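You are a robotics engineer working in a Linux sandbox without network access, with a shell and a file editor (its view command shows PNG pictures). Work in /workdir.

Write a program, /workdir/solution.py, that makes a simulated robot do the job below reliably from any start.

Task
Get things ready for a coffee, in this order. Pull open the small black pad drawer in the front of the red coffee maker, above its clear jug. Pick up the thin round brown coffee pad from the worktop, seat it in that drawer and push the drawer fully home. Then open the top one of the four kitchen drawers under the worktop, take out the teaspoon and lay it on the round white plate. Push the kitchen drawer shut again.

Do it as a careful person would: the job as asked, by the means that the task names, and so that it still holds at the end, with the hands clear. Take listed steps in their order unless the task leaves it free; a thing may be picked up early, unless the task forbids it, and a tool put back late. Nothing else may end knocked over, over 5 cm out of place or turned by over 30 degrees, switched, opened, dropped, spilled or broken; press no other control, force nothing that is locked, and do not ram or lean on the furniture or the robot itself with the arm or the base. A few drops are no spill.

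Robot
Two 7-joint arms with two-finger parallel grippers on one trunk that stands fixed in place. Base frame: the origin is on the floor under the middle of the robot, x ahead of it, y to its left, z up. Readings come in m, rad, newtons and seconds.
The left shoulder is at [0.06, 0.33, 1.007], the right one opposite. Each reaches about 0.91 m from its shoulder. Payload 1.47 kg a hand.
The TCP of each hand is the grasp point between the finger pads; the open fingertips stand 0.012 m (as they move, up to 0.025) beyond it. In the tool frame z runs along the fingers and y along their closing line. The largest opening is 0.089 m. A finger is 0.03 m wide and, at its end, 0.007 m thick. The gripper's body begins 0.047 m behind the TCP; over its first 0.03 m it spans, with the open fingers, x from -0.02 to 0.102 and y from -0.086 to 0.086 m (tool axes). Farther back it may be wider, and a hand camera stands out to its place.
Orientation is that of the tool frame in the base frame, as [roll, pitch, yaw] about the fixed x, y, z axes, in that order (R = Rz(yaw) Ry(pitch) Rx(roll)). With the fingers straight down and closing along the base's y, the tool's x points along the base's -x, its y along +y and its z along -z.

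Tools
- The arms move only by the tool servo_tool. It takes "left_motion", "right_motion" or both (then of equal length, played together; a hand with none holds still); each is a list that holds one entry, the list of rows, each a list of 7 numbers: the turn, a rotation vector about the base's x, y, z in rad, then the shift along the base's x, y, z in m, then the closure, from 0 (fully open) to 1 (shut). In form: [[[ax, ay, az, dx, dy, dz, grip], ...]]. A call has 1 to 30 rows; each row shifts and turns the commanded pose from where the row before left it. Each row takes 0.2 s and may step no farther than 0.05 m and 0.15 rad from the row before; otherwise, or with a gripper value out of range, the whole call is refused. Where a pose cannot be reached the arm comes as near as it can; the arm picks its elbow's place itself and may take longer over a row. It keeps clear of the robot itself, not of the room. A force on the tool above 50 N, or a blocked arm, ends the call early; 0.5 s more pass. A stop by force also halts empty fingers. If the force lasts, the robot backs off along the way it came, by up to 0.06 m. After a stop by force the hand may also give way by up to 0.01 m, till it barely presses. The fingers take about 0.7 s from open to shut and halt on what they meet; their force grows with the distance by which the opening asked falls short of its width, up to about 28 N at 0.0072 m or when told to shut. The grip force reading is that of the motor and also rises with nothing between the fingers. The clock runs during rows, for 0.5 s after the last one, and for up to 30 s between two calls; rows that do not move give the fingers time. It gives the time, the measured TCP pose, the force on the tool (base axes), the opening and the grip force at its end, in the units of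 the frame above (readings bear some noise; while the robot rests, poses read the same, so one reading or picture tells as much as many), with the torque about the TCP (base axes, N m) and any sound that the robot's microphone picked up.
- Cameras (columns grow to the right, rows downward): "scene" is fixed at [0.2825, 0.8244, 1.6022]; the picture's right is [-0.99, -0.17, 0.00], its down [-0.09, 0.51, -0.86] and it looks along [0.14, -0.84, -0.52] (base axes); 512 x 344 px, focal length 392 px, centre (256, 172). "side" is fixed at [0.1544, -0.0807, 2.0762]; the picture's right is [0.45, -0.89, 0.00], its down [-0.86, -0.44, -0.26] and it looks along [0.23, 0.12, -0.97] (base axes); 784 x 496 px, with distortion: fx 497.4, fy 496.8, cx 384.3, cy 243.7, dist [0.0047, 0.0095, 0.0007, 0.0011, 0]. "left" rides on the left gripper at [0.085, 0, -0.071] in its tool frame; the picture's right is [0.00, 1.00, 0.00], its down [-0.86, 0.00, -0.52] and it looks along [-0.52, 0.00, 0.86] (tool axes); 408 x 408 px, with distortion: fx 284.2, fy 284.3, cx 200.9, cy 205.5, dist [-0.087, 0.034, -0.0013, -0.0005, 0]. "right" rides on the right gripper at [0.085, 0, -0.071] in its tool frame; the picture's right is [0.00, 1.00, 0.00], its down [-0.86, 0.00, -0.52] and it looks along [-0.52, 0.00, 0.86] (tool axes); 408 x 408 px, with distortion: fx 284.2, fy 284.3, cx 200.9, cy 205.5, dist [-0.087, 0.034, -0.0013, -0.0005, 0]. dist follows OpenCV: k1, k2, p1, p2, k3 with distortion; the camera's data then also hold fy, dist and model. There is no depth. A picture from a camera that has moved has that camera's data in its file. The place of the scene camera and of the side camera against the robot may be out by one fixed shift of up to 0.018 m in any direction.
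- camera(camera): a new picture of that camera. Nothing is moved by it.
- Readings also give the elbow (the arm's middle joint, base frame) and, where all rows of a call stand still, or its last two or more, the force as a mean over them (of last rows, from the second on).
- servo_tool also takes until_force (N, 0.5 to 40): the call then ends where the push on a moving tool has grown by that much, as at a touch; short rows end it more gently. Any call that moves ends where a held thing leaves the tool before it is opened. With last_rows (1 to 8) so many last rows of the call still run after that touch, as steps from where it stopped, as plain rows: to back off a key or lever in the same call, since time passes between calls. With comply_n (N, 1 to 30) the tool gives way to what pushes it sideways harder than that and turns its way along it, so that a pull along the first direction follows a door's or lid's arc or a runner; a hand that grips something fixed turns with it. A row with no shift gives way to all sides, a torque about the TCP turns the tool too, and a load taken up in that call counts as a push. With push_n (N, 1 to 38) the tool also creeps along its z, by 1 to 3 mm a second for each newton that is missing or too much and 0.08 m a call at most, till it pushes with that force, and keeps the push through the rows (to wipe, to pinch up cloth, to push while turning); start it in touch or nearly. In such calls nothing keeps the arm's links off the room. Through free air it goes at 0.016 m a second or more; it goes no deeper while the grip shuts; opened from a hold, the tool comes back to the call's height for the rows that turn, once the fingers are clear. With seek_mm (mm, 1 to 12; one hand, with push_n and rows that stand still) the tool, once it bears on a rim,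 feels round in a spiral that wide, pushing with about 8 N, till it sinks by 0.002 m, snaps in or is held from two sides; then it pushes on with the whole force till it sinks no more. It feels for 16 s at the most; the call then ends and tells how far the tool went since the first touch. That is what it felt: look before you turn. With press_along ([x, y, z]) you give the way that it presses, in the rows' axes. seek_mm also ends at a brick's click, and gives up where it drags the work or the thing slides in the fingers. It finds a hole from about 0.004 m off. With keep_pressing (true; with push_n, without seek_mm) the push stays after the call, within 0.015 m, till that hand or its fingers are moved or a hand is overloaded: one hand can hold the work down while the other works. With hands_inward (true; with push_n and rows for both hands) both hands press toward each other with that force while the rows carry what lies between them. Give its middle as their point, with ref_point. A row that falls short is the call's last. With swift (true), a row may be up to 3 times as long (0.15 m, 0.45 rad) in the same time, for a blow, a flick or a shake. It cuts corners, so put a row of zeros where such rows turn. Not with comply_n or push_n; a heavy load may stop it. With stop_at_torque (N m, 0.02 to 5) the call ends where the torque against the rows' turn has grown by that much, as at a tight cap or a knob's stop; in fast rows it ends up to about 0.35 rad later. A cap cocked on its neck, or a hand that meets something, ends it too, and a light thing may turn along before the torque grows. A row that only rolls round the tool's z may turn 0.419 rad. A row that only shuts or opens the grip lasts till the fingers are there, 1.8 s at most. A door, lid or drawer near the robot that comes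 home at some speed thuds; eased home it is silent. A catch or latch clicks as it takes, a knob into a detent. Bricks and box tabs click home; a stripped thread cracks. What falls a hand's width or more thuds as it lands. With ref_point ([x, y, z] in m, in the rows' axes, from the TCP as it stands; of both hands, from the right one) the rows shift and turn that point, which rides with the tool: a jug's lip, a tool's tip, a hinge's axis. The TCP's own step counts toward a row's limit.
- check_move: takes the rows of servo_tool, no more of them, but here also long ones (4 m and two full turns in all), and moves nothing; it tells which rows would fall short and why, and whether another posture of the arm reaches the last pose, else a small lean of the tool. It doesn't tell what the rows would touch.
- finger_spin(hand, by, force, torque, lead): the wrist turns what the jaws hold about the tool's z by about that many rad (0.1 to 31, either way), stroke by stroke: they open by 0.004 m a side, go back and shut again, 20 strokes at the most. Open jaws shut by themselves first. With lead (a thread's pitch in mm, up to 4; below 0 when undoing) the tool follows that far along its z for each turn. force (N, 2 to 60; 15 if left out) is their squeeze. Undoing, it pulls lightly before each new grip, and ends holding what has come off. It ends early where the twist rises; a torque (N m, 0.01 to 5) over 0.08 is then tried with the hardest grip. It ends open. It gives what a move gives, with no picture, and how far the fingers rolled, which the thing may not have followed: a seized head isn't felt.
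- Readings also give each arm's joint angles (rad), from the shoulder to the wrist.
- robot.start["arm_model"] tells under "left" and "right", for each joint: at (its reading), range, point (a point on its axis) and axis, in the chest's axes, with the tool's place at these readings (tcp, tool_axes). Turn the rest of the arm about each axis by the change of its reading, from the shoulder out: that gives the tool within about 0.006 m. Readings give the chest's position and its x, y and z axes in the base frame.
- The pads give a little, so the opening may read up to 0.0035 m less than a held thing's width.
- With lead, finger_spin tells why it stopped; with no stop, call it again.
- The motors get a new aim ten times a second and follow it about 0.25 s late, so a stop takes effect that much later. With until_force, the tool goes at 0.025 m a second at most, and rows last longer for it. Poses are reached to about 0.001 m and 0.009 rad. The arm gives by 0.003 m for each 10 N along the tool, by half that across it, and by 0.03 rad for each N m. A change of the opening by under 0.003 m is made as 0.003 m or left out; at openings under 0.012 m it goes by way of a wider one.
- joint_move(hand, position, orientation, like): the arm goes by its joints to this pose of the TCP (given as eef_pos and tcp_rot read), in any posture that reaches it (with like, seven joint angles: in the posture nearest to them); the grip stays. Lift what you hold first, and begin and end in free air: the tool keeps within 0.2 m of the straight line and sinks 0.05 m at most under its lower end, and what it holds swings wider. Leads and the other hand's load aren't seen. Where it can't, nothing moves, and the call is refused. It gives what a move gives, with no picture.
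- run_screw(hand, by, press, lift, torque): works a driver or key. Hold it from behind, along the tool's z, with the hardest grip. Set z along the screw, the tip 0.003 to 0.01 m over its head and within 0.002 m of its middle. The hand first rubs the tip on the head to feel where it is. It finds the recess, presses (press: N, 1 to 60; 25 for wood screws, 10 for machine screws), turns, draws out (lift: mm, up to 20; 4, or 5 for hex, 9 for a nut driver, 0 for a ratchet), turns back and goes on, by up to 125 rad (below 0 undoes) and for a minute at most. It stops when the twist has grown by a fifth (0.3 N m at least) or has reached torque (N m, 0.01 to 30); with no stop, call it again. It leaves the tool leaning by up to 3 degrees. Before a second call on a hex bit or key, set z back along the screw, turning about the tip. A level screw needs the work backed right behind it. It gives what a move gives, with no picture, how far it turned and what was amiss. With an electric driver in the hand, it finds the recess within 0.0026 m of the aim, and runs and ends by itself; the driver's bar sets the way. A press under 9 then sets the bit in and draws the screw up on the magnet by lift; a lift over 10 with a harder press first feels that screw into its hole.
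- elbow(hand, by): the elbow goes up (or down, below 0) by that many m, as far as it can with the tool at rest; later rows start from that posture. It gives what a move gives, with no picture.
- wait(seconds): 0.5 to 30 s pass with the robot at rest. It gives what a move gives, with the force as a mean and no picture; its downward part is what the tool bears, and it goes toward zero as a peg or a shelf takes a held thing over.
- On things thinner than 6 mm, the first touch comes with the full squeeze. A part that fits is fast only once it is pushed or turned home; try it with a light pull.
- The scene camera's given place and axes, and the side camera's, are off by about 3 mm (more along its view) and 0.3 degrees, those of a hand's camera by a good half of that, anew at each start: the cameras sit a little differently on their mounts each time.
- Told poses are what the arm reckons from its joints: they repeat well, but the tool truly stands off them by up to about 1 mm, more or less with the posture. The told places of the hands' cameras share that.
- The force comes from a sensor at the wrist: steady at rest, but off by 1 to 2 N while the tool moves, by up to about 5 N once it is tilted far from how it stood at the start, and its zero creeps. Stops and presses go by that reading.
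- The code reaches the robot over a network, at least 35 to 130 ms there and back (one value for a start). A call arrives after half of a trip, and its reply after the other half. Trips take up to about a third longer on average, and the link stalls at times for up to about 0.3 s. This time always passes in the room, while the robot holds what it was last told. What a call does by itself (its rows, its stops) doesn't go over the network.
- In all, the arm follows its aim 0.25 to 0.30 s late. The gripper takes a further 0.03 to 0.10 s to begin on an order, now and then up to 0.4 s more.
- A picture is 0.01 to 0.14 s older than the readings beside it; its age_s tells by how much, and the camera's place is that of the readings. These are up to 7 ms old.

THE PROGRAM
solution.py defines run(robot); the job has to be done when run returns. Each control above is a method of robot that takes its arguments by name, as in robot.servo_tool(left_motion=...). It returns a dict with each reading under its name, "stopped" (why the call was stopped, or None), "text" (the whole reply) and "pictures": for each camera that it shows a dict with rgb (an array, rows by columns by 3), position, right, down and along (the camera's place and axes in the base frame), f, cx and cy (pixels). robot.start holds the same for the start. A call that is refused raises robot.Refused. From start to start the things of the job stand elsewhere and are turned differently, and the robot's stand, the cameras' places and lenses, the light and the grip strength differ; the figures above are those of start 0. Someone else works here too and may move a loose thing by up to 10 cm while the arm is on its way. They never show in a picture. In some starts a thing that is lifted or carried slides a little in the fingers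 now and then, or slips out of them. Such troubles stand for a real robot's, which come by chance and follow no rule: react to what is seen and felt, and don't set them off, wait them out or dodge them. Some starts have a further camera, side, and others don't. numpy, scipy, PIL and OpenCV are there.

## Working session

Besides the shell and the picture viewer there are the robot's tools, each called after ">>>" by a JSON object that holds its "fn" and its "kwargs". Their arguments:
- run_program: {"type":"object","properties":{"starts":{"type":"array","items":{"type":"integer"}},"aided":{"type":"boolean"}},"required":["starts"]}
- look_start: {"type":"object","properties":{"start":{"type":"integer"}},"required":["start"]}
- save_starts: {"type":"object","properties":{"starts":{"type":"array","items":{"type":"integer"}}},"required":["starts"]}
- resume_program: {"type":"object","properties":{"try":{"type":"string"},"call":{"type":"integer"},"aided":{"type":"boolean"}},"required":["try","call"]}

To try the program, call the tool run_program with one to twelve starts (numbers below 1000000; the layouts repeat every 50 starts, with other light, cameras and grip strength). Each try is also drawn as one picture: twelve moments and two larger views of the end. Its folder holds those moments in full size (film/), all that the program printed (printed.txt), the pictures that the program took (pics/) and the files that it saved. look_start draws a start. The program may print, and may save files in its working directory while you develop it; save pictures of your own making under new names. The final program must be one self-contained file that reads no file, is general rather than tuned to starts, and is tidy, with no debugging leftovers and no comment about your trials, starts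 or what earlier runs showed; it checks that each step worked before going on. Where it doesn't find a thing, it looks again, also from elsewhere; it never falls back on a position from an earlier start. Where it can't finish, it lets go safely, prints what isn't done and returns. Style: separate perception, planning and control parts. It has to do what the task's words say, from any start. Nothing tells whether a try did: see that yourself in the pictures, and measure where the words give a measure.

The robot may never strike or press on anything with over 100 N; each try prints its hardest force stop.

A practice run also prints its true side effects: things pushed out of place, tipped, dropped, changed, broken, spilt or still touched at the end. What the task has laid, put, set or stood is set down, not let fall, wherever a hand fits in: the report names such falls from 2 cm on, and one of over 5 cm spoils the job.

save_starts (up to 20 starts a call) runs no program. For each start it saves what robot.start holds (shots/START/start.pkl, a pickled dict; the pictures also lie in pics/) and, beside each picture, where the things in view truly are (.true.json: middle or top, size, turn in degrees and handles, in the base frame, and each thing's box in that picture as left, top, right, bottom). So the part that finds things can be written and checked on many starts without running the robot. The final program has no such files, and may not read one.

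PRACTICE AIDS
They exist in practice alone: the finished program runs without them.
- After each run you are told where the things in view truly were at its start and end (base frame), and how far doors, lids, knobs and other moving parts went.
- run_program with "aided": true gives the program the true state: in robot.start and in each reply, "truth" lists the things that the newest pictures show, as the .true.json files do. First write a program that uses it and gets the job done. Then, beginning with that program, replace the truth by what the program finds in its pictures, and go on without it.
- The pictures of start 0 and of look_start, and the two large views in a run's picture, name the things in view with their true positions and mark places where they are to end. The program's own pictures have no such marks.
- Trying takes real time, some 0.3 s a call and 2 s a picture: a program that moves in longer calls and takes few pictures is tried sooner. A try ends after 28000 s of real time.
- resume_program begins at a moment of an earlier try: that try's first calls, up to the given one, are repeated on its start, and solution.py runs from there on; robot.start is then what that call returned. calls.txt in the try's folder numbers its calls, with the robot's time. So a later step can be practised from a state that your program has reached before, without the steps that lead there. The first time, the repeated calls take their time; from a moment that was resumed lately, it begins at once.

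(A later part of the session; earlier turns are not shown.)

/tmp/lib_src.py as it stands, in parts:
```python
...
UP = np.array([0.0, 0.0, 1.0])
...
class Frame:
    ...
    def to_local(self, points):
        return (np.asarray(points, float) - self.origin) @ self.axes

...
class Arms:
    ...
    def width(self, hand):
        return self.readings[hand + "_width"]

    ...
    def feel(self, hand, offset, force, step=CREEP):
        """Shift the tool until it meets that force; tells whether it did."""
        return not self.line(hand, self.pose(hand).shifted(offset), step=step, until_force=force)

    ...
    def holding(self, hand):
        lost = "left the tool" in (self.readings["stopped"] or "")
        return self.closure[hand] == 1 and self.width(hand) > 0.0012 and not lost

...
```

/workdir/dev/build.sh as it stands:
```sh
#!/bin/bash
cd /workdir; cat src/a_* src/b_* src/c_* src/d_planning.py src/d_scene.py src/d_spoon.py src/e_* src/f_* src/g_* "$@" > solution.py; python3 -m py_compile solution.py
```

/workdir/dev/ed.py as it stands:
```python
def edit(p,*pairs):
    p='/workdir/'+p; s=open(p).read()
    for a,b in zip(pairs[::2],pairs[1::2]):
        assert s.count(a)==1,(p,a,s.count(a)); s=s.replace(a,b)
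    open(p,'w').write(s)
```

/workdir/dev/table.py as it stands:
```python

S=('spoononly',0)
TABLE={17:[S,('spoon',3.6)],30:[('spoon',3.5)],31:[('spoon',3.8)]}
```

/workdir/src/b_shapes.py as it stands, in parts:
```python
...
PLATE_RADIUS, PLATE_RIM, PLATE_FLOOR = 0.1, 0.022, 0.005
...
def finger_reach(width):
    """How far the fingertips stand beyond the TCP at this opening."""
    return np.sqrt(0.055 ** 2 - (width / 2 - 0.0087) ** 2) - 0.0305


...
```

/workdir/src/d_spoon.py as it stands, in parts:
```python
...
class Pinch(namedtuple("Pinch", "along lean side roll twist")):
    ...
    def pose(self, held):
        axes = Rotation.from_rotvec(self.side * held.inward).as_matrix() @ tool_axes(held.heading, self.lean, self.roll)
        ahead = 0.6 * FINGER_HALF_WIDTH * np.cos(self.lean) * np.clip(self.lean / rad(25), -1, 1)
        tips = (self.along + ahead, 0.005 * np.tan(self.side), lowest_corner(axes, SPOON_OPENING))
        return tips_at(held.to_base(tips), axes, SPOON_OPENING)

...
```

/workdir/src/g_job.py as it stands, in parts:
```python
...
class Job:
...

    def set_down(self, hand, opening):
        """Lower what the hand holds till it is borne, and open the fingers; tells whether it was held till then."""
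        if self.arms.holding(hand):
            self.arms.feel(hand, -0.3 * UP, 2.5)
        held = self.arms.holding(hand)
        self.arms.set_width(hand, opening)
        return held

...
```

```bash
cd /workdir; sed -n '/STEP lay/,/STEP push the kit/p' runs/036_start31/log.txt | grep -v "view " | cut -c1-150 | head -70; echo; sed -n '/STEP lay/,/STEP push the kit/p' runs/036_start37/log.txt | grep -E "STEP|ascend|SPOON|PLAN|set_width" | cut -c1-170
```

```text
STEP lay the teaspoon on the plate 1 t 176.0
    score 0.09 least 0.21
  PLATE err [0, -1, 1] None
    score 0.64 least 0.11
    score 0.7 least 0.21
  SPOON err ([0, -2, -7], 0) spoon [-163, -116, -30] yaw -20 tilt 0 out 350
     set_width r t 247.1 p [306, -21, 976] F [0.3, 0.2, 0.3] w 0.0259 
  PLAN right Pinch [-0.012, 0.0, 0.0, 3.142, 0.0] 0.0 free 48 cpu 51
     descend r t 256.4 p [305, -21, 799] F [-0.1, 0.3, -0.1] w 0.0256 
     feel r t 259.1 p [305, -21, 785] F [0.0, 0.4, 1.0] w 0.0256 FELT
     set_width r t 260.3 p [305, -21, 785] F [-0.1, 0.3, 0.9] w 0.0076 
     ascend r t 262.0 p [305, -21, 816] F [-0.1, 0.2, -0.2] w 0.0 stopped in row 7 (right hand): the held thing left the tool; the commanded pose is n
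     set_width r t 263.2 p [306, -21, 816] F [0.3, 0.2, -0.3] w 0.0259 
     ascend r t 271.1 p [306, -21, 976] F [0.1, 0.1, -0.4] w 0.0259 
CHECK False
STEP lay the teaspoon on the plate 2 t 271.1
     set_width r t 276.2 p [493, -250, 1092] F [-0.3, 0.3, -0.2] w 0.0889 
    score 0.11 least 0.21
  PLATE err [0, 1, 1] None
    score 0.72 least 0.21
  SPOON err ([1, 1, -7], 0) spoon [-167, -118, -30] yaw -19 tilt 5 out 350
     set_width r t 310.6 p [308, -21, 978] F [-0.1, 0.3, -0.4] w 0.0259 
  PLAN right Pinch [-0.012, -0.262, 0.0, 0.0, 0.0] 0.37 free 40 cpu 73
     descend r t 320.0 p [308, -23, 802] F [0.3, 0.4, -0.1] w 0.0259 
     feel r t 322.5 p [303, -21, 788] F [-0.2, 0.2, 0.4] w 0.0259 FELT
     set_width r t 323.6 p [303, -21, 788] F [-0.2, 0.4, 0.2] w 0.0072 
     ascend r t 332.9 p [308, -22, 980] F [-0.2, 0.2, -0.8] w 0.0072 
  INJECT ('spoon', 3.8)
     carry_spoon r t 337.3 p [581, -226, 1017] F [0.1, 0.2, -0.2] w 0.0072 
     set_width r t 338.4 p [581, -226, 1018] F [0.0, 0.2, -0.2] w 0.0187 
     set_width r t 339.4 p [581, -226, 1018] F [0.2, 0.4, -0.3] w 0.0 
     set_width r t 341.1 p [581, -226, 1018] F [0.0, 0.3, -0.3] w 0.0259 
CHECK False
STEP lay the teaspoon on the plate 3 t 341.9
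     set_width r t 346.1 p [548, -290, 1116] F [0.5, 0.6, -0.2] w 0.0889 
    score 0.54 least 0.21
  PLATE err [0, 1, 1] [-13, 40, 0]
     set_width r t 354.2 p [577, -220, 994] F [0.3, 0.2, -0.2] w 0.0256 
  PLAN right Pinch [-0.012, 0.0, 0.0, 0.0, 0.0] 0.0 free 23 cpu 78
     descend r t 356.7 p [578, -222, 973] F [0.2, 0.1, -0.1] w 0.0256 
     feel r t 360.2 p [578, -221, 952] F [-0.1, 0.3, 1.0] w 0.0256 FELT
     set_width r t 361.6 p [578, -221, 952] F [0.1, 0.7, 0.2] w 0.0072 
     ascend r t 364.2 p [577, -221, 993] F [0.0, 0.1, -0.4] w 0.0072 
     carry_spoon r t 365.6 p [590, -261, 1034] F [-0.1, 0.4, -0.3] w 0.0072 
  PLATEBELOW err [0, 1, 1] 12
     feel r t 376.2 p [589, -261, 946] F [-0.1, 0.4, 0.1] w 0.0072 FELT
     set_width r t 377.2 p [589, -261, 946] F [0.0, 0.2, 0.0] w 0.0259 
     set_width r t 381.1 p [548, -290, 1115] F [0.3, 0.0, -0.5] w 0.0889 
    score 0.55 least 0.21
  PLATE err [0, 1, 1] [-1, 3, 0]
CHECK True
STEP push the kitchen drawer shut 1 t 382.0

STEP lay the teaspoon on the plate 1 t 191.6
     set_width r t 220.4 p [271, 33, 1014] F [0.2, -0.2, -0.2] w 0.0889 
  SPOON err ([2, -1, -6], 1) spoon [-191, -104, -31] yaw 58 tilt 0 out 302
     set_width r t 248.5 p [177, 83, 956] F [-0.1, 0.4, 0.0] w 0.0452 
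     set_width r t 254.4 p [177, 84, 876] F [0.9, -0.4, 0.7] w 0.0179 
     set_width r t 262.6 p [177, 85, 876] F [0.5, 0.1, 0.0] w 0.0448 
STEP lay the teaspoon on the plate 2 t 263.8
     set_width r t 269.3 p [460, -280, 1117] F [0.1, 0.2, -0.1] w 0.0889 
  SPOON err ([2, -1, -6], 1) spoon [-128, -109, -31] yaw 50 tilt 13 out 303
     set_width r t 304.3 p [296, 26, 977] F [0.1, -0.2, -0.1] w 0.0255 
  PLAN right Pinch [-0.012, 0.0, 0.0, 3.142, 0.0] 0.0 free 47 cpu 64
     set_width r t 317.2 p [296, 25, 784] F [0.2, -0.3, 0.2] w 0.0076 
     ascend r t 321.2 p [296, 26, 868] F [0.2, -0.2, 0.0] w 0.0 stopped in row 18 (right hand): the held thing left the tool; the commanded pose is now the measured one
     set_width r t 322.2 p [296, 26, 868] F [0.2, 0.0, 0.0] w 0.0258 
     ascend r t 327.4 p [296, 26, 978] F [0.3, -0.6, 0.0] w 0.0258 
STEP lay the teaspoon on the plate 3 t 327.4
     set_width r t 333.5 p [461, -279, 1117] F [0.4, -0.1, -0.3] w 0.0889 
  SPOON err ([2, -3, -6], -2) spoon [-140, -124, -31] yaw 45 tilt 18 out 303
     set_width r t 363.1 p [288, 14, 980] F [-0.1, -0.1, 0.1] w 0.0255 
  PLAN right Pinch [-0.012, -0.262, 0.0, 3.142, 0.0] 0.26 free 39 cpu 83
     set_width r t 376.0 p [286, 11, 788] F [0.5, -0.3, 1.0] w 0.0068 
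     ascend r t 385.3 p [288, 13, 981] F [0.1, 0.1, -0.2] w 0.0068 
     set_width r t 399.9 p [505, -266, 952] F [0.1, 0.0, 0.0] w 0.0258 
     set_width r t 406.4 p [461, -279, 1117] F [0.6, 0.2, -0.4] w 0.0889 
STEP push the kitchen drawer shut 1 t 407.2
```

```bash
cd /workdir/dev && python3 - <<'E'
from ed import edit
edit('src/g_job.py',
'''    def set_down(self, hand, opening):
        """Lower what the hand holds till it is borne, and open the fingers; tells whether it was held till then."""
        if self.arms.holding(hand):
            self.arms.feel(hand, -0.3 * UP, 2.5)
''','''    def set_down(self, hand, opening):
        """Lower what the hand holds till it is borne, and open the fingers; tells whether it was held till then."""
        height = self.scene.kitchen.to_local(self.arms.pose(hand).position)[2] - finger_reach(self.arms.width(hand))
        if self.arms.holding(hand) and not self.arms.feel(hand, -max(height - PLATE_RIM, 0) * UP, 2.5, step=0.004):
            self.arms.feel(hand, -0.2 * UP, 2.5)
''')
open('/workdir/dev/table.py','w').write('TABLE={}\n')
E
./build.sh dev/hooks2.py; cp -r ../src ../old/src_037
```

```text
(no output)
```

>>> {"fn": "run_program", "kwargs": {"starts": [51,53,54,32,35], "aided": true}}

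```text
start 51: the program ran to its end; ended at 425 s after 258 calls; force stops 0; side effects: none; picture: runs/037_start51/film.png
truly, at the start (base frame, m): coffee maker pad drawer middle [0.54, -0.54, 1.09], slid to -0.0 (shut 0.0, open 0.115); coffee pad middle [0.542, -0.353, 0.915], turned -14.0 degrees; coffee basket top [0.548, -0.548, 1.083], turned -135.0 degrees; top cooker side unit drawer middle [0.649, -0.376, 0.778], slid to 0.0 (shut 0.0, open 0.475); plate 2h top [0.337, -0.477, 0.915], turned -132.0 degrees; egg boiler switch middle [0.165, -0.819, 0.943], turned to -10.0 degrees (shut -10.0, open 10.0); egg boiler lid middle [0.233, -0.898, 1.023], turned -135.0 degrees; plate middle [0.337, -0.477, 0.921], turned -132.0 degrees; coffee maker switch middle [0.414, -0.612, 0.943], turned to -10.0 degrees (shut -10.0, open 10.0); coffee maker tank middle [0.493, -0.688, 1.01], turned -135.0 degrees; egg boiler middle [0.218, -0.882, 0.945], turned -135.0 degrees
truly, at the end (base frame, m): coffee maker pad drawer middle [0.54, -0.54, 1.09], slid to 0.0 (shut 0.0, open 0.115); coffee pad middle [0.548, -0.547, 1.089], turned 53.0 degrees; coffee basket top [0.548, -0.548, 1.083], turned -135.0 degrees; top cooker side unit drawer middle [0.649, -0.376, 0.778], slid to 0.0 (shut 0.0, open 0.475); teaspoon middle [0.335, -0.473, 0.926], turned -81.0 degrees; plate 2h top [0.337, -0.477, 0.915], turned -132.0 degrees; egg boiler switch middle [0.165, -0.819, 0.943], turned to -10.0 degrees (shut -10.0, open 10.0); egg boiler lid middle [0.233, -0.898, 1.023], turned -135.0 degrees; coffee maker switch middle [0.414, -0.612, 0.943], turned to -10.0 degrees (shut -10.0, open 10.0); plate middle [0.337, -0.477, 0.921], turned -132.0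 degrees; coffee maker tank middle [0.493, -0.688, 1.01], turned -135.0 degrees; egg boiler middle [0.218, -0.882, 0.945], turned -135.0 degrees
truly, parts that move: coffee maker pad drawer slides from 0 (shut) to 115 (open) mm: -0 at the start, -0 to 110.7 on the way, 0 at the end; top cooker side unit drawer slides from 0 (shut) to 475 (open) mm: 0 at the start, 0 to 190.8 on the way, 0 at the end; egg boiler switch turns from -10 (shut) to 10 (open) degrees: -10 at the start, -10 to -10 on the way, -10 at the end; coffee maker switch turns from -10 (shut) to 10 (open) degrees: -10 at the start, -10 to -10 on the way, -10 at the end; coffee maker socket switch turns from -10 (shut) to 10 (open) degrees: 10 at the start, 10 to 10 on the way, 10 at the end; toaster browning dial turns from 0 (shut) to 250 (open) degrees: 100 at the start, 100 to 100 on the way, 100 at the end; toaster cancel button slides from 0 (shut) to 2 (open) mm: -0 at the start, -0 to -0 on the way, -0 at the end; toaster lever slides from 0 (shut) to 76 (open) mm: -0 at the start, -0 to -0 on the way, -0 at the end
undone []

start 53: the program ran to its end; ended at 441 s after 271 calls; force stops 0; side effects: none; picture: runs/037_start53/film.png
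truly, at the start (base frame, m): coffee maker pad drawer middle [0.858, 0.151, 1.09], slid to -0.0 (shut 0.0, open 0.115); coffee pad middle [0.651, 0.102, 0.915], turned -124.0 degrees; coffee basket top [0.866, 0.159, 1.083], turned -45.0 degrees; top cooker side unit drawer middle [0.694, 0.26, 0.778], slid to 0.0 (shut 0.0, open 0.475); plate 2h top [0.8, -0.084, 0.915], turned 45.0 degrees
truly, at the end (base frame, m): coffee maker pad drawer middle [0.857, 0.152, 1.09], slid to 0.0 (shut 0.0, open 0.115); coffee pad middle [0.865, 0.161, 1.089], turned -125.0 degrees; top cooker side unit drawer middle [0.694, 0.26, 0.778], slid to 0.0 (shut 0.0, open 0.475); teaspoon middle [0.803, -0.081, 0.926], turned -136.0 degrees; plate 2h top [0.8, -0.084, 0.915], turned 45.0 degrees; kettle lid middle [0.321, 0.767, 1.125], turned to -0.0 degrees (shut 0.0, open 82.0); mug middle [0.061, 0.716, 0.956], turned -15.0 degrees; kettle middle [0.302, 0.787, 1.024], turned 135.0 degrees; kettle base middle [0.324, 0.765, 0.921], turned 135.0 degrees
truly, parts that move: coffee maker pad drawer slides from 0 (shut) to 115 (open) mm: -0 at the start, -0 to 112 on the way, 0 at the end; top cooker side unit drawer slides from 0 (shut) to 475 (open) mm: 0 at the start, 0 to 240.1 on the way, 0 at the end; kettle lid turns from 0 (shut) to 82 (open) degrees: -0 at the start, -0 to -0 on the way, -0 at the end; coffee maker switch turns from -10 (shut) to 10 (open) degrees: -10 at the start, -10 to -10 on the way, -10 at the end; egg boiler switch turns from -10 (shut) to 10 (open) degrees: -10 at the start, -10 to -10 on the way, -10 at the end; toaster browning dial turns from 0 (shut) to 250 (open) degrees: 100 at the start, 100 to 100 on the way, 100 at the end; toaster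 cancel button slides from 0 (shut) to 2 (open) mm: -0 at the start, -0 to -0 on the way, -0 at the end; toaster lever slides from 0 (shut) to 76 (open) mm: -0 at the start, -0 to -0 on the way, -0 at the end
undone []

start 54: the program ran to its end; ended at 328 s after 208 calls; force stops 0; side effects: none; picture: runs/037_start54/film.png
truly, at the start (base frame, m): coffee maker pad drawer middle [0.54, -0.54, 1.09], slid to -0.0 (shut 0.0, open 0.115); coffee pad middle [0.518, -0.358, 0.915], turned -34.0 degrees; top cooker side unit drawer middle [0.649, -0.376, 0.778], slid to 0.0 (shut 0.0, open 0.475); plate 2h top [0.325, -0.487, 0.915], turned 52.0 degrees; egg boiler switch middle [0.166, -0.818, 0.943], turned to -10.0 degrees (shut -10.0, open 10.0); egg boiler lid middle [0.234, -0.898, 1.023], turned -135.0 degrees; plate middle [0.325, -0.487, 0.921], turned 52.0 degrees; coffee maker switch middle [0.414, -0.612, 0.943], turned to -10.0 degrees (shut -10.0, open 10.0); coffee maker tank middle [0.493, -0.688, 1.01], turned -135.0 degrees; egg boiler middle [0.218, -0.882, 0.945], turned -135.0 degrees
truly, at the end (base frame, m): coffee maker pad drawer middle [0.542, -0.539, 1.09], slid to 0.0 (shut 0.0, open 0.115); coffee pad middle [0.549, -0.547, 1.089], turned -13.0 degrees; top cooker side unit drawer middle [0.649, -0.376, 0.778], slid to 0.0 (shut 0.0, open 0.475); teaspoon middle [0.322, -0.492, 0.926], turned 46.0 degrees; plate 2h top [0.325, -0.487, 0.915], turned 52.0 degrees; egg boiler switch middle [0.166, -0.818, 0.943], turned to -10.0 degrees (shut -10.0, open 10.0); egg boiler lid middle [0.234, -0.898, 1.023], turned -135.0 degrees; plate middle [0.325, -0.487, 0.921], turned 52.0 degrees; coffee maker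 switch middle [0.416, -0.61, 0.943], turned to -10.0 degrees (shut -10.0, open 10.0); coffee maker tank middle [0.494, -0.687, 1.01], turned -136.0 degrees; egg boiler middle [0.218, -0.882, 0.945], turned -135.0 degrees
truly, parts that move: coffee maker pad drawer slides from 0 (shut) to 115 (open) mm: -0 at the start, -0 to 111.4 on the way, 0 at the end; top cooker side unit drawer slides from 0 (shut) to 475 (open) mm: 0 at the start, 0 to 191.1 on the way, 0 at the end; egg boiler switch turns from -10 (shut) to 10 (open) degrees: -10 at the start, -10 to -10 on the way, -10 at the end; coffee maker switch turns from -10 (shut) to 10 (open) degrees: -10 at the start, -10 to -10 on the way, -10 at the end; coffee maker socket switch turns from -10 (shut) to 10 (open) degrees: 10 at the start, 10 to 10 on the way, 10 at the end; toaster browning dial turns from 0 (shut) to 250 (open) degrees: 100 at the start, 100 to 100 on the way, 100 at the end; toaster lever slides from 0 (shut) to 76 (open) mm: -0 at the start, -0 to -0 on the way, -0 at the end; toaster cancel button slides from 0 (shut) to 2 (open) mm: -0 at the start, -0 to -0 on the way, -0 at the end
undone []

start 32: the program ran to its end; ended at 968 s after 544 calls; force stops 0; side effects: none; picture: runs/037_start32/film.png
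truly, at the start (base frame, m): coffee maker pad drawer middle [0.505, -0.575, 1.09], slid to -0.0 (shut 0.0, open 0.115); coffee pad middle [0.482, -0.36, 0.915], turned -49.0 degrees; top cooker side unit drawer middle [0.614, -0.411, 0.778], slid to 0.0 (shut 0.0, open 0.475); plate 2h top [0.269, -0.58, 0.915], turned -45.0 degrees; plate middle [0.269, -0.58, 0.921], turned -45.0 degrees; coffee maker switch middle [0.379, -0.647, 0.943], turned to -10.0 degrees (shut -10.0, open 10.0); egg boiler lid middle [0.198, -0.933, 1.023], turned -135.0 degrees; egg boiler switch middle [0.13, -0.854, 0.943], turned to -10.0 degrees (shut -10.0, open 10.0); coffee maker tank middle [0.458, -0.723, 1.01], turned -135.0 degrees
truly, at the end (base frame, m): coffee maker pad drawer middle [0.505, -0.575, 1.09], slid to 0.0 (shut 0.0, open 0.115); coffee pad middle [0.513, -0.583, 1.089], turned 18.0 degrees; top cooker side unit drawer middle [0.614, -0.411, 0.778], slid to 0.0 (shut 0.0, open 0.475); plate 2h top [0.269, -0.58, 0.915], turned -45.0 degrees; plate middle [0.269, -0.58, 0.921], turned -45.0 degrees; coffee maker switch middle [0.379, -0.647, 0.943], turned to -10.0 degrees (shut -10.0, open 10.0); egg boiler switch middle [0.13, -0.854, 0.943], turned to -10.0 degrees (shut -10.0, open 10.0); egg boiler lid middle [0.198, -0.933, 1.023], turned -135.0 degrees; coffee maker tank middle [0.458, -0.723, 1.01], turned -135.0 degrees; coffee jug middle [0.498, -0.568, 0.992], turned -135.0 degrees; coffee maker middle [0.494, -0.645, 1.035], turned -135.0 degrees
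truly, parts that move: coffee maker pad drawer slides from 0 (shut) to 115 (open) mm: -0 at the start, -0 to 110.6 on the way, 0 at the end; top cooker side unit drawer slides from 0 (shut) to 475 (open) mm: 0 at the start, 0 to 141.1 on the way, 0 at the end; coffee maker switch turns from -10 (shut) to 10 (open) degrees: -10 at the start, -10 to -10 on the way, -10 at the end; egg boiler switch turns from -10 (shut) to 10 (open) degrees: -10 at the start, -10 to -10 on the way, -10 at the end; toaster browning dial turns from 0 (shut) to 250 (open) degrees: 100 at the start, 100 to 100 on the way, 100 at the end; coffee maker socket switch turns from -10 (shut) to 10 (open) degrees: 10 at the start, 10 to 10 on the way, 10 at the end; toaster cancel button slides from 0 (shut) to 2 (open) mm: -0 at the start, -0 to -0 on the way, -0 at the end; toaster lever slides from 0 (shut) to 76 (open) mm: -0 at the start, -0 to -0 on the way, -0 at the end
Trying to seat the coffee pad in its drawer: the fingers missed the pad.
undone ['lay the teaspoon on the plate']

start 35: the program ran to its end; ended at 1019 s after 571 calls; force stops 0; side effects: none; picture: runs/037_start35/film.png
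truly, at the start (base frame, m): coffee maker pad drawer middle [0.505, -0.504, 1.09], slid to -0.0 (shut 0.0, open 0.115); coffee pad middle [0.451, -0.291, 0.915], turned -68.0 degrees; top cooker side unit drawer middle [0.614, -0.341, 0.778], slid to 0.0 (shut 0.0, open 0.475); plate 2h top [0.292, -0.435, 0.915], turned 30.0 degrees; plate middle [0.292, -0.435, 0.921], turned 30.0 degrees; coffee jug middle [0.498, -0.497, 0.992], turned -135.0 degrees; coffee maker switch middle [0.379, -0.577, 0.943], turned to -10.0 degrees (shut -10.0, open 10.0); coffee maker middle [0.493, -0.574, 1.035], turned -135.0 degrees; coffee maker tank middle [0.458, -0.652, 1.01], turned -135.0 degrees
truly, at the end (base frame, m): coffee maker pad drawer middle [0.505, -0.505, 1.09], slid to 0.0 (shut 0.0, open 0.115); coffee pad middle [0.512, -0.511, 1.089], turned -46.0 degrees; top cooker side unit drawer middle [0.614, -0.341, 0.778], slid to 0.0 (shut 0.0, open 0.475); plate 2h top [0.292, -0.435, 0.915], turned 30.0 degrees; egg boiler lid middle [0.198, -0.863, 1.023], turned -135.0 degrees; egg boiler switch middle [0.13, -0.783, 0.943], turned to -10.0 degrees (shut -10.0, open 10.0); coffee maker tank middle [0.458, -0.653, 1.01], turned -135.0 degrees; plate middle [0.292, -0.435, 0.921], turned 30.0 degrees; egg boiler middle [0.183, -0.847, 0.945], turned -135.0 degrees
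truly, parts that move: coffee maker pad drawer slides from 0 (shut) to 115 (open) mm: -0 at the start, -0 to 113.2 on the way, 0 at the end; top cooker side unit drawer slides from 0 (shut) to 475 (open) mm: 0 at the start, 0 to 141.1 on the way, 0 at the end; coffee maker switch turns from -10 (shut) to 10 (open) degrees: -10 at the start, -10 to -10 on the way, -10 at the end; egg boiler switch turns from -10 (shut) to 10 (open) degrees: -10 at the start, -10 to -10 on the way, -10 at the end; toaster lever slides from 0 (shut) to 76 (open) mm: -0 at the start, -0 to -0 on the way, -0 at the end; toaster cancel button slides from 0 (shut) to 2 (open) mm: -0 at the start, -0 to -0 on the way, -0 at the end; toaster browning dial turns from 0 (shut) to 250 (open) degrees: 100 at the start, 100 to 100 on the way, 100 at the end; second cooker side unit drawer slides from 0 (shut) to 475 (open) mm: 0 at the start, 0 to 0 on the way, 0 at the end
undone ['lay the teaspoon on the plate']
```

```bash
cd /workdir; sed -n '/STEP seat/,/STEP push the pad/p' runs/037_start32/log.txt | grep -v "view " | cut -c1-130 | head -24; for n in 32 35; do echo == $n;  sed -n '/STEP open the top/,$p' runs/037_start$n/log.txt | grep -E "SPOON|JOG|HANDLE|feel|END" | cut -c1-130 | head -24; done
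```

```text
STEP seat the coffee pad in its drawer 1 t 62.6
  PAD err [-1, -1, -4] at [119, -36, 0]
     set_width r t 78.8 p [480, -364, 981] F [0.0, 0.3, -0.6] w 0.0821 
  PLAN right pad 1.03
  PADAHEAD err [0, -2, -4]
     feel r t 84.1 p [480, -364, 931] F [0.5, 0.6, 0.5] w 0.0821 FELT
     set_width r t 86.7 p [481, -363, 939] F [-0.6, 2.6, 7.6] w 0.0 
     set_width r t 88.7 p [480, -363, 939] F [0.0, 0.5, -0.3] w 0.0825 
     set_width r t 97.6 p [401, -474, 1225] F [0.0, 0.3, 0.0] w 0.0888 
  MAKER err [0, -1, 1] -0.0 out 110 true 111 pad None truepad [-97, 50, -168] 0
CHECK False
STEP seat the coffee pad in its drawer 2 t 98.4
  PAD err [0, 0, -4] at [90, -123, 0]
     set_width r t 113.0 p [399, -404, 981] F [0.0, 0.5, -0.3] w 0.0821 
  PLAN right pad 1.03
  PADAHEAD err [0, -1, -4]
     feel r t 118.0 p [400, -406, 931] F [-0.1, 0.2, 0.1] w 0.0821 FELT
     set_width r t 120.9 p [399, -405, 936] F [-0.6, 0.4, 2.7] w 0.0651 
     carry_pad r t 122.4 p [399, -406, 980] F [0.0, 0.4, -0.7] w 0.0651 
     carry_pad r t 127.7 p [434, -507, 1155] F [-0.2, 1.1, -0.4] w 0.0651 
     feel r t 131.0 p [436, -508, 1123] F [-0.1, 0.9, -0.5] w 0.0651 
     set_width r t 132.1 p [436, -508, 1123] F [-0.2, 0.9, -0.2] w 0.0729 
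     set_width r t 133.2 p [436, -508, 1123] F [-0.3, 0.9, -0.3] w 0.064 
     set_width r t 137.6 p [401, -474, 1226] F [0.1, 0.2, 0.1] w 0.0888 
== 32
  HANDLE err [0, 0, 1] -0.2 out 0 true 0 room 126
     feel r t 199.1 p [336, -134, 797] F [-1.1, 2.2, -0.5] w 0.0111 FELT
  JOG 100 out 141
  SPOON err None spoon [155, 98, -30] yaw -1 tilt 0 out 141
  JOG 100 out 140
  SPOON err ([-22, -2, -7], -177) spoon [88, 98, -30] yaw -1 tilt 0 out 140
  SPOON err None spoon [88, 98, -30] yaw -1 tilt 0 out 140
  JOG 100 out 140
  SPOON err ([26, 42, -7], -94) spoon [45, 98, -30] yaw -2 tilt 0 out 140
  SPOON err ([4, 0, -7], 0) spoon [45, 98, -30] yaw -2 tilt 0 out 140
  JOG 59 out 139
  SPOON err ([3, -1, -7], 1) spoon [18, 98, -30] yaw -2 tilt 0 out 139
  JOG 30 out 139
  SPOON err ([3, -1, -7], 1) spoon [1, 98, -30] yaw -2 tilt 0 out 139
  JOG 70 out 139
  SPOON err ([4, 1, -7], -2) spoon [1, 97, -30] yaw -2 tilt 0 out 139
  SPOON err ([3, 1, -7], -1) spoon [1, 97, -30] yaw -2 tilt 0 out 139
  JOG 70 out 138
  SPOON err ([3, -2, -7], 2) spoon [4, 98, -30] yaw -2 tilt 0 out 138
  SPOON err ([3, 0, -7], 0) spoon [4, 98, -30] yaw -2 tilt 0 out 138
  JOG 70 out 139
  SPOON err ([4, -1, -7], 0) spoon [4, 98, -30] yaw -2 tilt 0 out 139
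  SPOON err ([4, 0, -7], -1) spoon [4, 98, -30] yaw -2 tilt 0 out 139
  JOG 70 out 138
== 35
  HANDLE err [0, 0, 1] 0.1 out 0 true 0 room 126
     feel r t 161.4 p [336, -63, 796] F [0.9, -0.3, 0.5] w 0.0112 FELT
  SPOON err ([1, -1, -7], 1) spoon [0, 136, -30] yaw 141 tilt 0 out 141
  JOG 70 out 141
  SPOON err ([-23, 3, -7], 166) spoon [-15, 133, -30] yaw 134 tilt 18 out 141
  SPOON err ([-2, -1, -7], -3) spoon [-15, 134, -30] yaw 134 tilt 18 out 141
  JOG 70 out 139
  SPOON err None spoon [-26, 124, -30] yaw 113 tilt 18 out 139
  SPOON err ([-4, -1, -7], 167) spoon [-26, 124, -30] yaw 113 tilt 18 out 139
  JOG -13 out 138
  SPOON err ([-1, 0, -7], 1) spoon [-18, 122, -30] yaw 114 tilt 13 out 138
  JOG 70 out 138
  SPOON err None spoon [-18, 122, -30] yaw 114 tilt 13 out 138
  SPOON err None spoon [-39, 114, -30] yaw 96 tilt 18 out 138
  SPOON err None spoon [-39, 114, -30] yaw 96 tilt 18 out 138
  SPOON err None spoon [-39, 114, -30] yaw 96 tilt 18 out 138
  JOG 100 out 137
  SPOON err None spoon [-49, 109, -30] yaw 83 tilt 18 out 137
  JOG 100 out 137
  SPOON err None spoon [-49, 109, -30] yaw 83 tilt 18 out 137
  JOG 100 out 137
  SPOON err None spoon [-49, 107, -30] yaw 84 tilt 18 out 137
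  JOG 100 out 136
  SPOON err None spoon [-49, 107, -30] yaw 83 tilt 18 out 136
```

View /workdir/runs/037_start35/film.png

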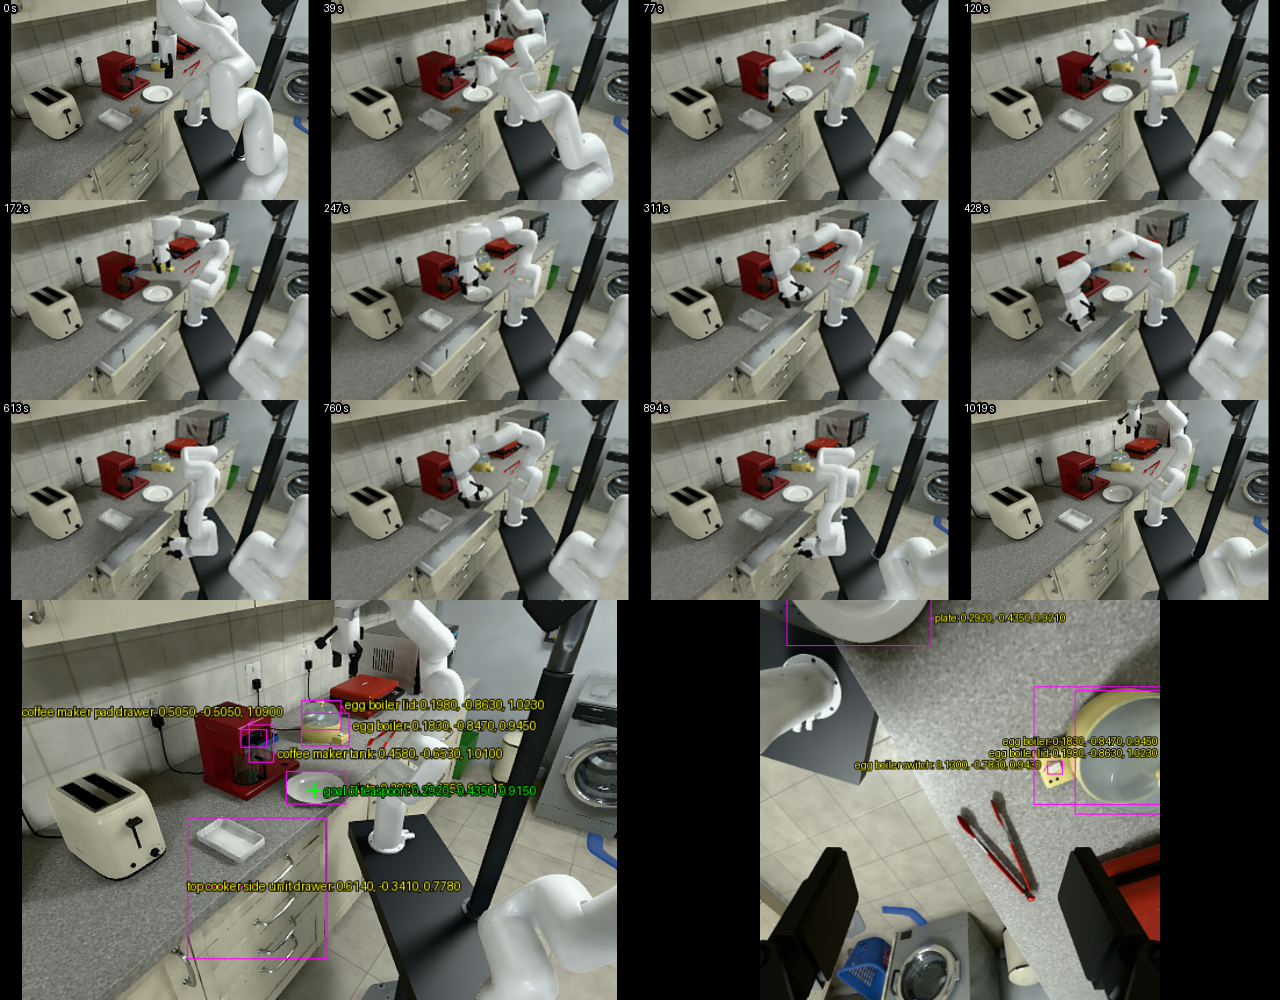

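```bash
cd /workdir && ls runs | grep -E "start(32|35|82|85)$" ; ls -t dev old | head -70 | tr '\n' ' '; for d in $(ls -d runs/*start3[25] | head -8); do echo "== $d"; tail -12 $d/printed.txt | cut -c1-170; done
```

```text
006_start35
009_start32
016_start32
016_start35
019_start32
019_start35
021_start35
027_start35
037_start32
037_start35
old: src_037 src_032 src_drag  dev: table.py inject.py t.py padmap.py hooks2.py m3.py ms.py t2.py m2.py wt.py sum.sh __pycache__ x3.py sp.py x2.py x1.py resume.py build.sh ed.py data.py e9.py hooks.py e7.py fake.py lib.py spoonplan.py e8.py lg.sh e6.py e5.py pk.py e4.py scene0.py e3.py e2.py cam.py e1.py base.py truth.py mont.py == runs/006_start35
PLAN rim right {'lean': 0, 'roll': 180, 'along': 0} 2 [ 0.6  -0.25  0.    2.34  0.    1.04 -0.19]
rim right t 34.8 p [0.3819, -0.109, 0.9516] F [0.2, 0.1, 0.2] w 0.0404 q [ 0.59 -0.24  0.    2.34  0.01  1.04 -0.19] stop None
0.1197
at right t 40.5 p [0.3831, -0.1094, 0.8717] F [0.0, -0.1, 0.2] w 0.0504 q [ 0.58 -0.12  0.02  2.47 -0.01  0.79 -0.18] stop None
grip right t 41.8 p [0.3826, -0.1093, 0.8732] F [-0.8, 0.7, 2.1] w 0.0179 q [ 0.58 -0.12  0.02  2.47 -0.01  0.8  -0.18] stop None
pull right t 43.8 p [0.3737, -0.1004, 0.8732] F [4.8, -3.7, 0.3] w 0.0179 q [ 0.6  -0.13  0.04  2.48 -0.03  0.79 -0.13] stop stopped in row 3 (right hand): the held thing
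PLAN look drawer right {'r': 0} 2 [ 0.28 -0.34  0.09  2.2   0.01  1.4  -1.93]
look drawer right t 52.9 p [0.3858, -0.2015, 1.0237] F [0.3, 0.0, 0.0] w 0.0888 q [ 0.3  -0.34  0.07  2.2   0.01  1.4  -1.93] stop None
PLAN look drawer right {'r': 0} 1 [ 0.36 -0.11  0.09  2.02  0.09  1.13 -2.  ]
look drawer right t 55.0 p [0.4744, -0.1125, 1.0233] F [0.3, 0.0, -0.1] w 0.0888 q [ 0.35 -0.11  0.09  2.02  0.09  1.13 -2.  ] stop None
DRAWER {'name': 'top cooker side unit drawer', 'centre': [0.514, -0.241, 0.778], 'handles': [[0.339, -0.067, 0.796]], 'moves': 'slides', 'axis': [-0.71, 0.71, 0.0], 'now'
SPOON [ 0.139  0.134 -0.029] 141.0 [0.14, 0.029, 0.014] out 0.15499999999999997
== runs/009_start32
SPOON unseen, out 0.126
== runs/016_start32
== runs/016_start35
== runs/019_start32
Trying to lay the teaspoon on the plate: no hand gets to where its camera has to look from.
Trying to lay the teaspoon on the plate: no hand gets to where its camera has to look from.
Trying to lay the teaspoon on the plate: no hand gets to where its camera has to look from.
Trying to lay the teaspoon on the plate: no hand gets to where its camera has to look from.
Trying to lay the teaspoon on the plate: no hand gets to where its camera has to look from.
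Trying to lay the teaspoon on the plate: no hand gets to where its camera has to look from.
Trying to lay the teaspoon on the plate: no hand gets to where its camera has to look from.
Trying to lay the teaspoon on the plate: no hand gets to where its camera has to look from.
Trying to lay the teaspoon on the plate: no hand gets to where its camera has to look from.
Trying to lay the teaspoon on the plate: no hand gets to where its camera has to look from.
undone ['lay the teaspoon on the plate']
== runs/019_start35
Trying to seat the coffee pad in its drawer: the coffee pad is nowhere to be seen.
Trying to lay the teaspoon on the plate: no hand has room to get at the teaspoon.
Trying to lay the teaspoon on the plate: no hand has room to get at the teaspoon.
Trying to lay the teaspoon on the plate: no hand has room to get at the teaspoon.
Trying to lay the teaspoon on the plate: no hand has room to get at the teaspoon.
Trying to lay the teaspoon on the plate: no hand has room to get at the teaspoon.
Trying to lay the teaspoon on the plate: no hand has room to get at the teaspoon.
Trying to lay the teaspoon on the plate: no hand has room to get at the teaspoon.
Trying to lay the teaspoon on the plate: no hand has room to get at the teaspoon.
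Trying to lay the teaspoon on the plate: no hand has room to get at the teaspoon.
Trying to lay the teaspoon on the plate: no hand has room to get at the teaspoon.
undone ['lay the teaspoon on the plate']
== runs/021_start35
moved 16 from 0.1281 room 0.126 stopped in row 19 (right hand): the force on the tool changed by as much as was asked; the commanded pose now lies on the row's line, as f
== runs/027_start35
out 0.141
0 False 837 press -0.1 1.3 depth 803 [-0.9  0.3  2.7] 0.1398
4 True 798 press -4.4 -0.1 depth 775 [ 0.1  3.3 -0.6] 0.1415
8 True 794 press -4.0 -0.5 depth 772 [ 0.8  2.4 -0.8] 0.1415
13 True 789 press -3.5 -0.5 depth 774 [-1.5  2.5  0.9] 0.1409
```

```bash
cd /workdir && cat dev/x3.py; cat runs/021_start35/printed.txt | cut -c1-200 | tail -30; cat runs/027_start35/printed.txt | head -20; grep -E "feel" runs/037_start35/log.txt | head -5; sed -n 1,200p runs/037_start35/calls.txt | awk 'NR>95 && NR<135' | cut -c1-80
```

```text
def run(robot):
    job=resumed(robot); sc=job.scene; A=job.arms; M=job.mover; H=sc.handle; M.park_both(); out0=sc.drawer_out; rim=out0>0.2
    o=job.begin((rim_options if rim else handle_options)(sc,out0-0.12),sc.fixtures()); h=o.hand; g=other_than(h)
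    A.line(h,o.poses[1],step=0.012); A.clamp(h); P=A.pose(h)
    def now():
        for c in ('side','scene',h):
            with suppress(Exception):
                T=robot.camera(camera=c)['truth']
                for x in T: TRUTH[x['name']]=x
                if 'teaspoon' in [x['name'] for x in T]: break
        d=TRUTH['top cooker side unit drawer']['now']; t=TRUTH['teaspoon']
        return mm(d),mm(H.moved((-d,0,0)).to_local(t['centre'])[:2]),t['yaw']
    print(now())
    for p in (0.04,0.05,-0.05,0.06,-0.06,0.07,-0.07,0.055,0.045,-0.045):
        A.line(h,P.shifted((0.01+1.5*max(p,0))*H.inward),step=0.01)
        ok=A.play(h,[(np.zeros(3),-d*p*H.inward) for d in (0.5,1,-1,-0.5)],swift=True); txt=A.readings['text']
        A.line(h,P,step=0.01); print(p,ok,A.width(h),now(),[l for l in txt.split('\n') if 'heard' in l or 'stop' in l or 'took' in l])
    A.set_width(h,0.04); A.go(h,A.pose(h).backed(0.06))
moved 16 from 0.1281 room 0.126 stopped in row 19 (right hand): the force on the tool changed by as much as was asked; the commanded pose now lies on the row's line, as far along as the tool got
out 0.141
0 False 837 press -0.1 1.3 depth 803 [-0.9  0.3  2.7] 0.1398
4 True 798 press -4.4 -0.1 depth 775 [ 0.1  3.3 -0.6] 0.1415
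8 True 794 press -4.0 -0.5 depth 772 [ 0.8  2.4 -0.8] 0.1415
13 True 789 press -3.5 -0.5 depth 774 [-1.5  2.5  0.9] 0.1409
     feel r t 84.7 p [453, -294, 930] F [0.3, 0.4, 1.0] w 0.082 FELT
     feel r t 96.2 p [434, -435, 1122] F [0.1, 0.1, 0.2] w 0.066 
     feel r t 161.4 p [336, -63, 796] F [0.9, -0.3, 0.5] w 0.0112 FELT
96 136.5 s check_move
97 137.3 s servo_tool
98 137.4 s camera
99 139.7 s joint_move
100 140.9 s joint_move
101 141.0 s check_move
102 141.8 s servo_tool
103 141.9 s camera
104 144.4 s joint_move
105 144.6 s check_move
106 145.8 s servo_tool
107 146.6 s servo_tool
108 150.0 s servo_tool
109 151.3 s servo_tool
110 152.1 s servo_tool
111 156.5 s servo_tool
112 161.4 s servo_tool
113 162.4 s servo_tool
114 163.4 s servo_tool
115 165.2 s joint_move
116 167.8 s joint_move
117 169.6 s joint_move
118 169.7 s check_move
119 171.7 s servo_tool
120 172.5 s servo_tool
121 172.6 s camera
122 177.7 s joint_move
123 177.8 s check_move
124 178.6 s servo_tool
125 178.7 s camera
126 180.6 s joint_move
127 180.6 s check_move
128 181.5 s servo_tool
129 181.6 s camera
130 194.5 s joint_move
131 196.6 s joint_move
132 198.7 s joint_move
133 200.8 s joint_move
134 200.9 s check_move
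```

```bash
cd /workdir && ls -la --time-style=full-iso dev/x*.py runs/027_start35/printed.txt | cut -c30-; cat dev/x2.py; ls runs/027_start35; head -3 runs/027_start35/calls.txt; cat runs/027_start35/log.txt | tail -30 | cut -c1-140
```

```text
 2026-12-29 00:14:48.444389860 +0000 dev/x1.py
 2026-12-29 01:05:24.588851698 +0000 dev/x2.py
 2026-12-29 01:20:05.881075119 +0000 dev/x3.py
 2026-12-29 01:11:30.104514188 +0000 runs/027_start35/printed.txt
def run(robot):
    job=resumed(robot); sc=job.scene; A=job.arms; M=job.mover; H=sc.handle; M.park_both()
    o=job.begin(handle_options(sc,sc.drawer_out+0.03),sc.fixtures()); h=o.hand
    A.line(h,o.poses[1],step=0.012); A.clamp(h); A.feel(h,-0.06*sc.handle.inward,25); A.set_width(h,0.04); A.go(h,A.pose(h).backed(0.06))
    def now():
        for x in robot.camera(camera='scene')['truth']: TRUTH[x['name']]=x
        return TRUTH['top cooker side unit drawer']['now']
    sc.drawer_out=now(); print('out',sc.drawer_out)
    def pose(lean,z,dx=0):
        ax=tool_axes(H.heading,rad(lean),0); l=rad(lean)
        x=0.002-0.0555*np.cos(l)+0.105*np.sin(l)+dx
        p=H.to_base((x,0.03,0)); p[2]=z; return tips_at(p,ax,0.0)
    o=job.begin([Option(h,[pose(0,0.96),pose(0,0.767)],0.0,0,dict(hold=Touch(0,0,0))) for h in HANDS],sc.fixtures()[2:3]); h=o.hand
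    tip=lambda: A.pose(h).position+finger_reach(0)*A.pose(h).axes[:,2]
    for lean in (0,4,8,13):
        A.go(h,pose(lean,0.83,-0.004),step=0.01); z=0.91-0.105*np.cos(rad(lean))-0.0555*np.sin(rad(lean))-0.0045
        ok=A.line(h,pose(lean,z,-0.004),step=0.002,until_force=4); z0=tip()[2]
        A.line(h,A.pose(h).shifted(0.005*H.inward),step=0.001); f0=A.force(h)@H.inward; x0=H.to_local(tip())[0]
        A.feel(h,(0.765-tip()[2])*UP,14,step=0.001)
        print(lean,ok,mm(z0),'press',round(f0,1),round(1000*(x0-H.to_local(pose(lean,0).position+finger_reach(0)*pose(lean,0).axes[:,2])[0]),1),'depth',mm(tip()[2]),A.force(h),now())
        A.line(h,A.pose(h).shifted((0.83-tip()[2])*UP),step=0.004)
01_resumed.pkl
02_resumed.pkl
03_resumed.pkl
calls.txt
film.png
log.txt
printed.txt
solution.py
1 0.8 s servo_tool
2 1.0 s camera
3 2.0 s servo_tool
   view 01_resumed.pkl scene
   view 02_resumed.pkl left
   view 03_resumed.pkl right
     run r t 230.8 p [346, -74, 798] F [0.1, 0.4, 0.3] w 0.04 
     set_width r t 232.1 p [346, -73, 798] F [0.2, 2.5, 0.2] w 0.0116 
     clamp r t 232.9 p [347, -73, 798] F [0.6, 2.7, 0.0] w 0.0116 
     feel r t 236.9 p [337, -64, 798] F [0.6, -0.7, 0.3] w 0.0116 FELT
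     set_width r t 237.9 p [337, -63, 798] F [-0.1, 0.4, 0.0] w 0.04 
     set_width r t 244.0 p [422, -107, 984] F [0.1, -0.3, 0.0] w 0.0 
  PLAN right Touch [0, 0, 0] cpu 2
     run r t 250.9 p [420, -104, 860] F [0.0, 0.0, 1.5] w 0.0 FELT
     run r t 252.7 p [422, -109, 860] F [0.2, 0.3, 0.2] w 0.0 
     feel r t 262.3 p [424, -108, 827] F [-0.9, 0.3, 2.7] w 0.0 FELT
     run r t 264.4 p [422, -108, 854] F [0.2, 0.0, 0.3] w 0.0 
     run r t 269.3 p [424, -108, 822] F [1.5, 0.1, 1.0] w 0.0 
     run r t 271.1 p [426, -111, 821] F [-3.4, 2.8, -0.1] w 0.0 
     feel r t 277.8 p [428, -111, 799] F [0.1, 3.3, -0.6] w 0.0 FELT
     run r t 281.3 p [427, -112, 853] F [0.5, 0.0, 0.2] w 0.0 
     run r t 286.3 p [428, -112, 817] F [0.4, 0.2, 0.3] w 0.0 
     run r t 288.1 p [430, -115, 817] F [-3.1, 2.6, -0.1] w 0.0 
     feel r t 294.6 p [432, -114, 796] F [0.8, 2.4, -0.8] w 0.0 FELT
     run r t 298.3 p [432, -116, 854] F [0.1, 0.1, -0.1] w 0.0 
     run r t 303.7 p [434, -118, 812] F [0.3, 0.1, 0.3] w 0.0 
     run r t 305.6 p [436, -120, 812] F [-2.5, 2.4, -0.5] w 0.0 
     feel r t 310.5 p [436, -121, 797] F [-1.5, 2.5, 0.9] w 0.0 FELT
     run r t 314.0 p [437, -122, 853] F [0.2, 0.1, 0.2] w 0.0 
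```

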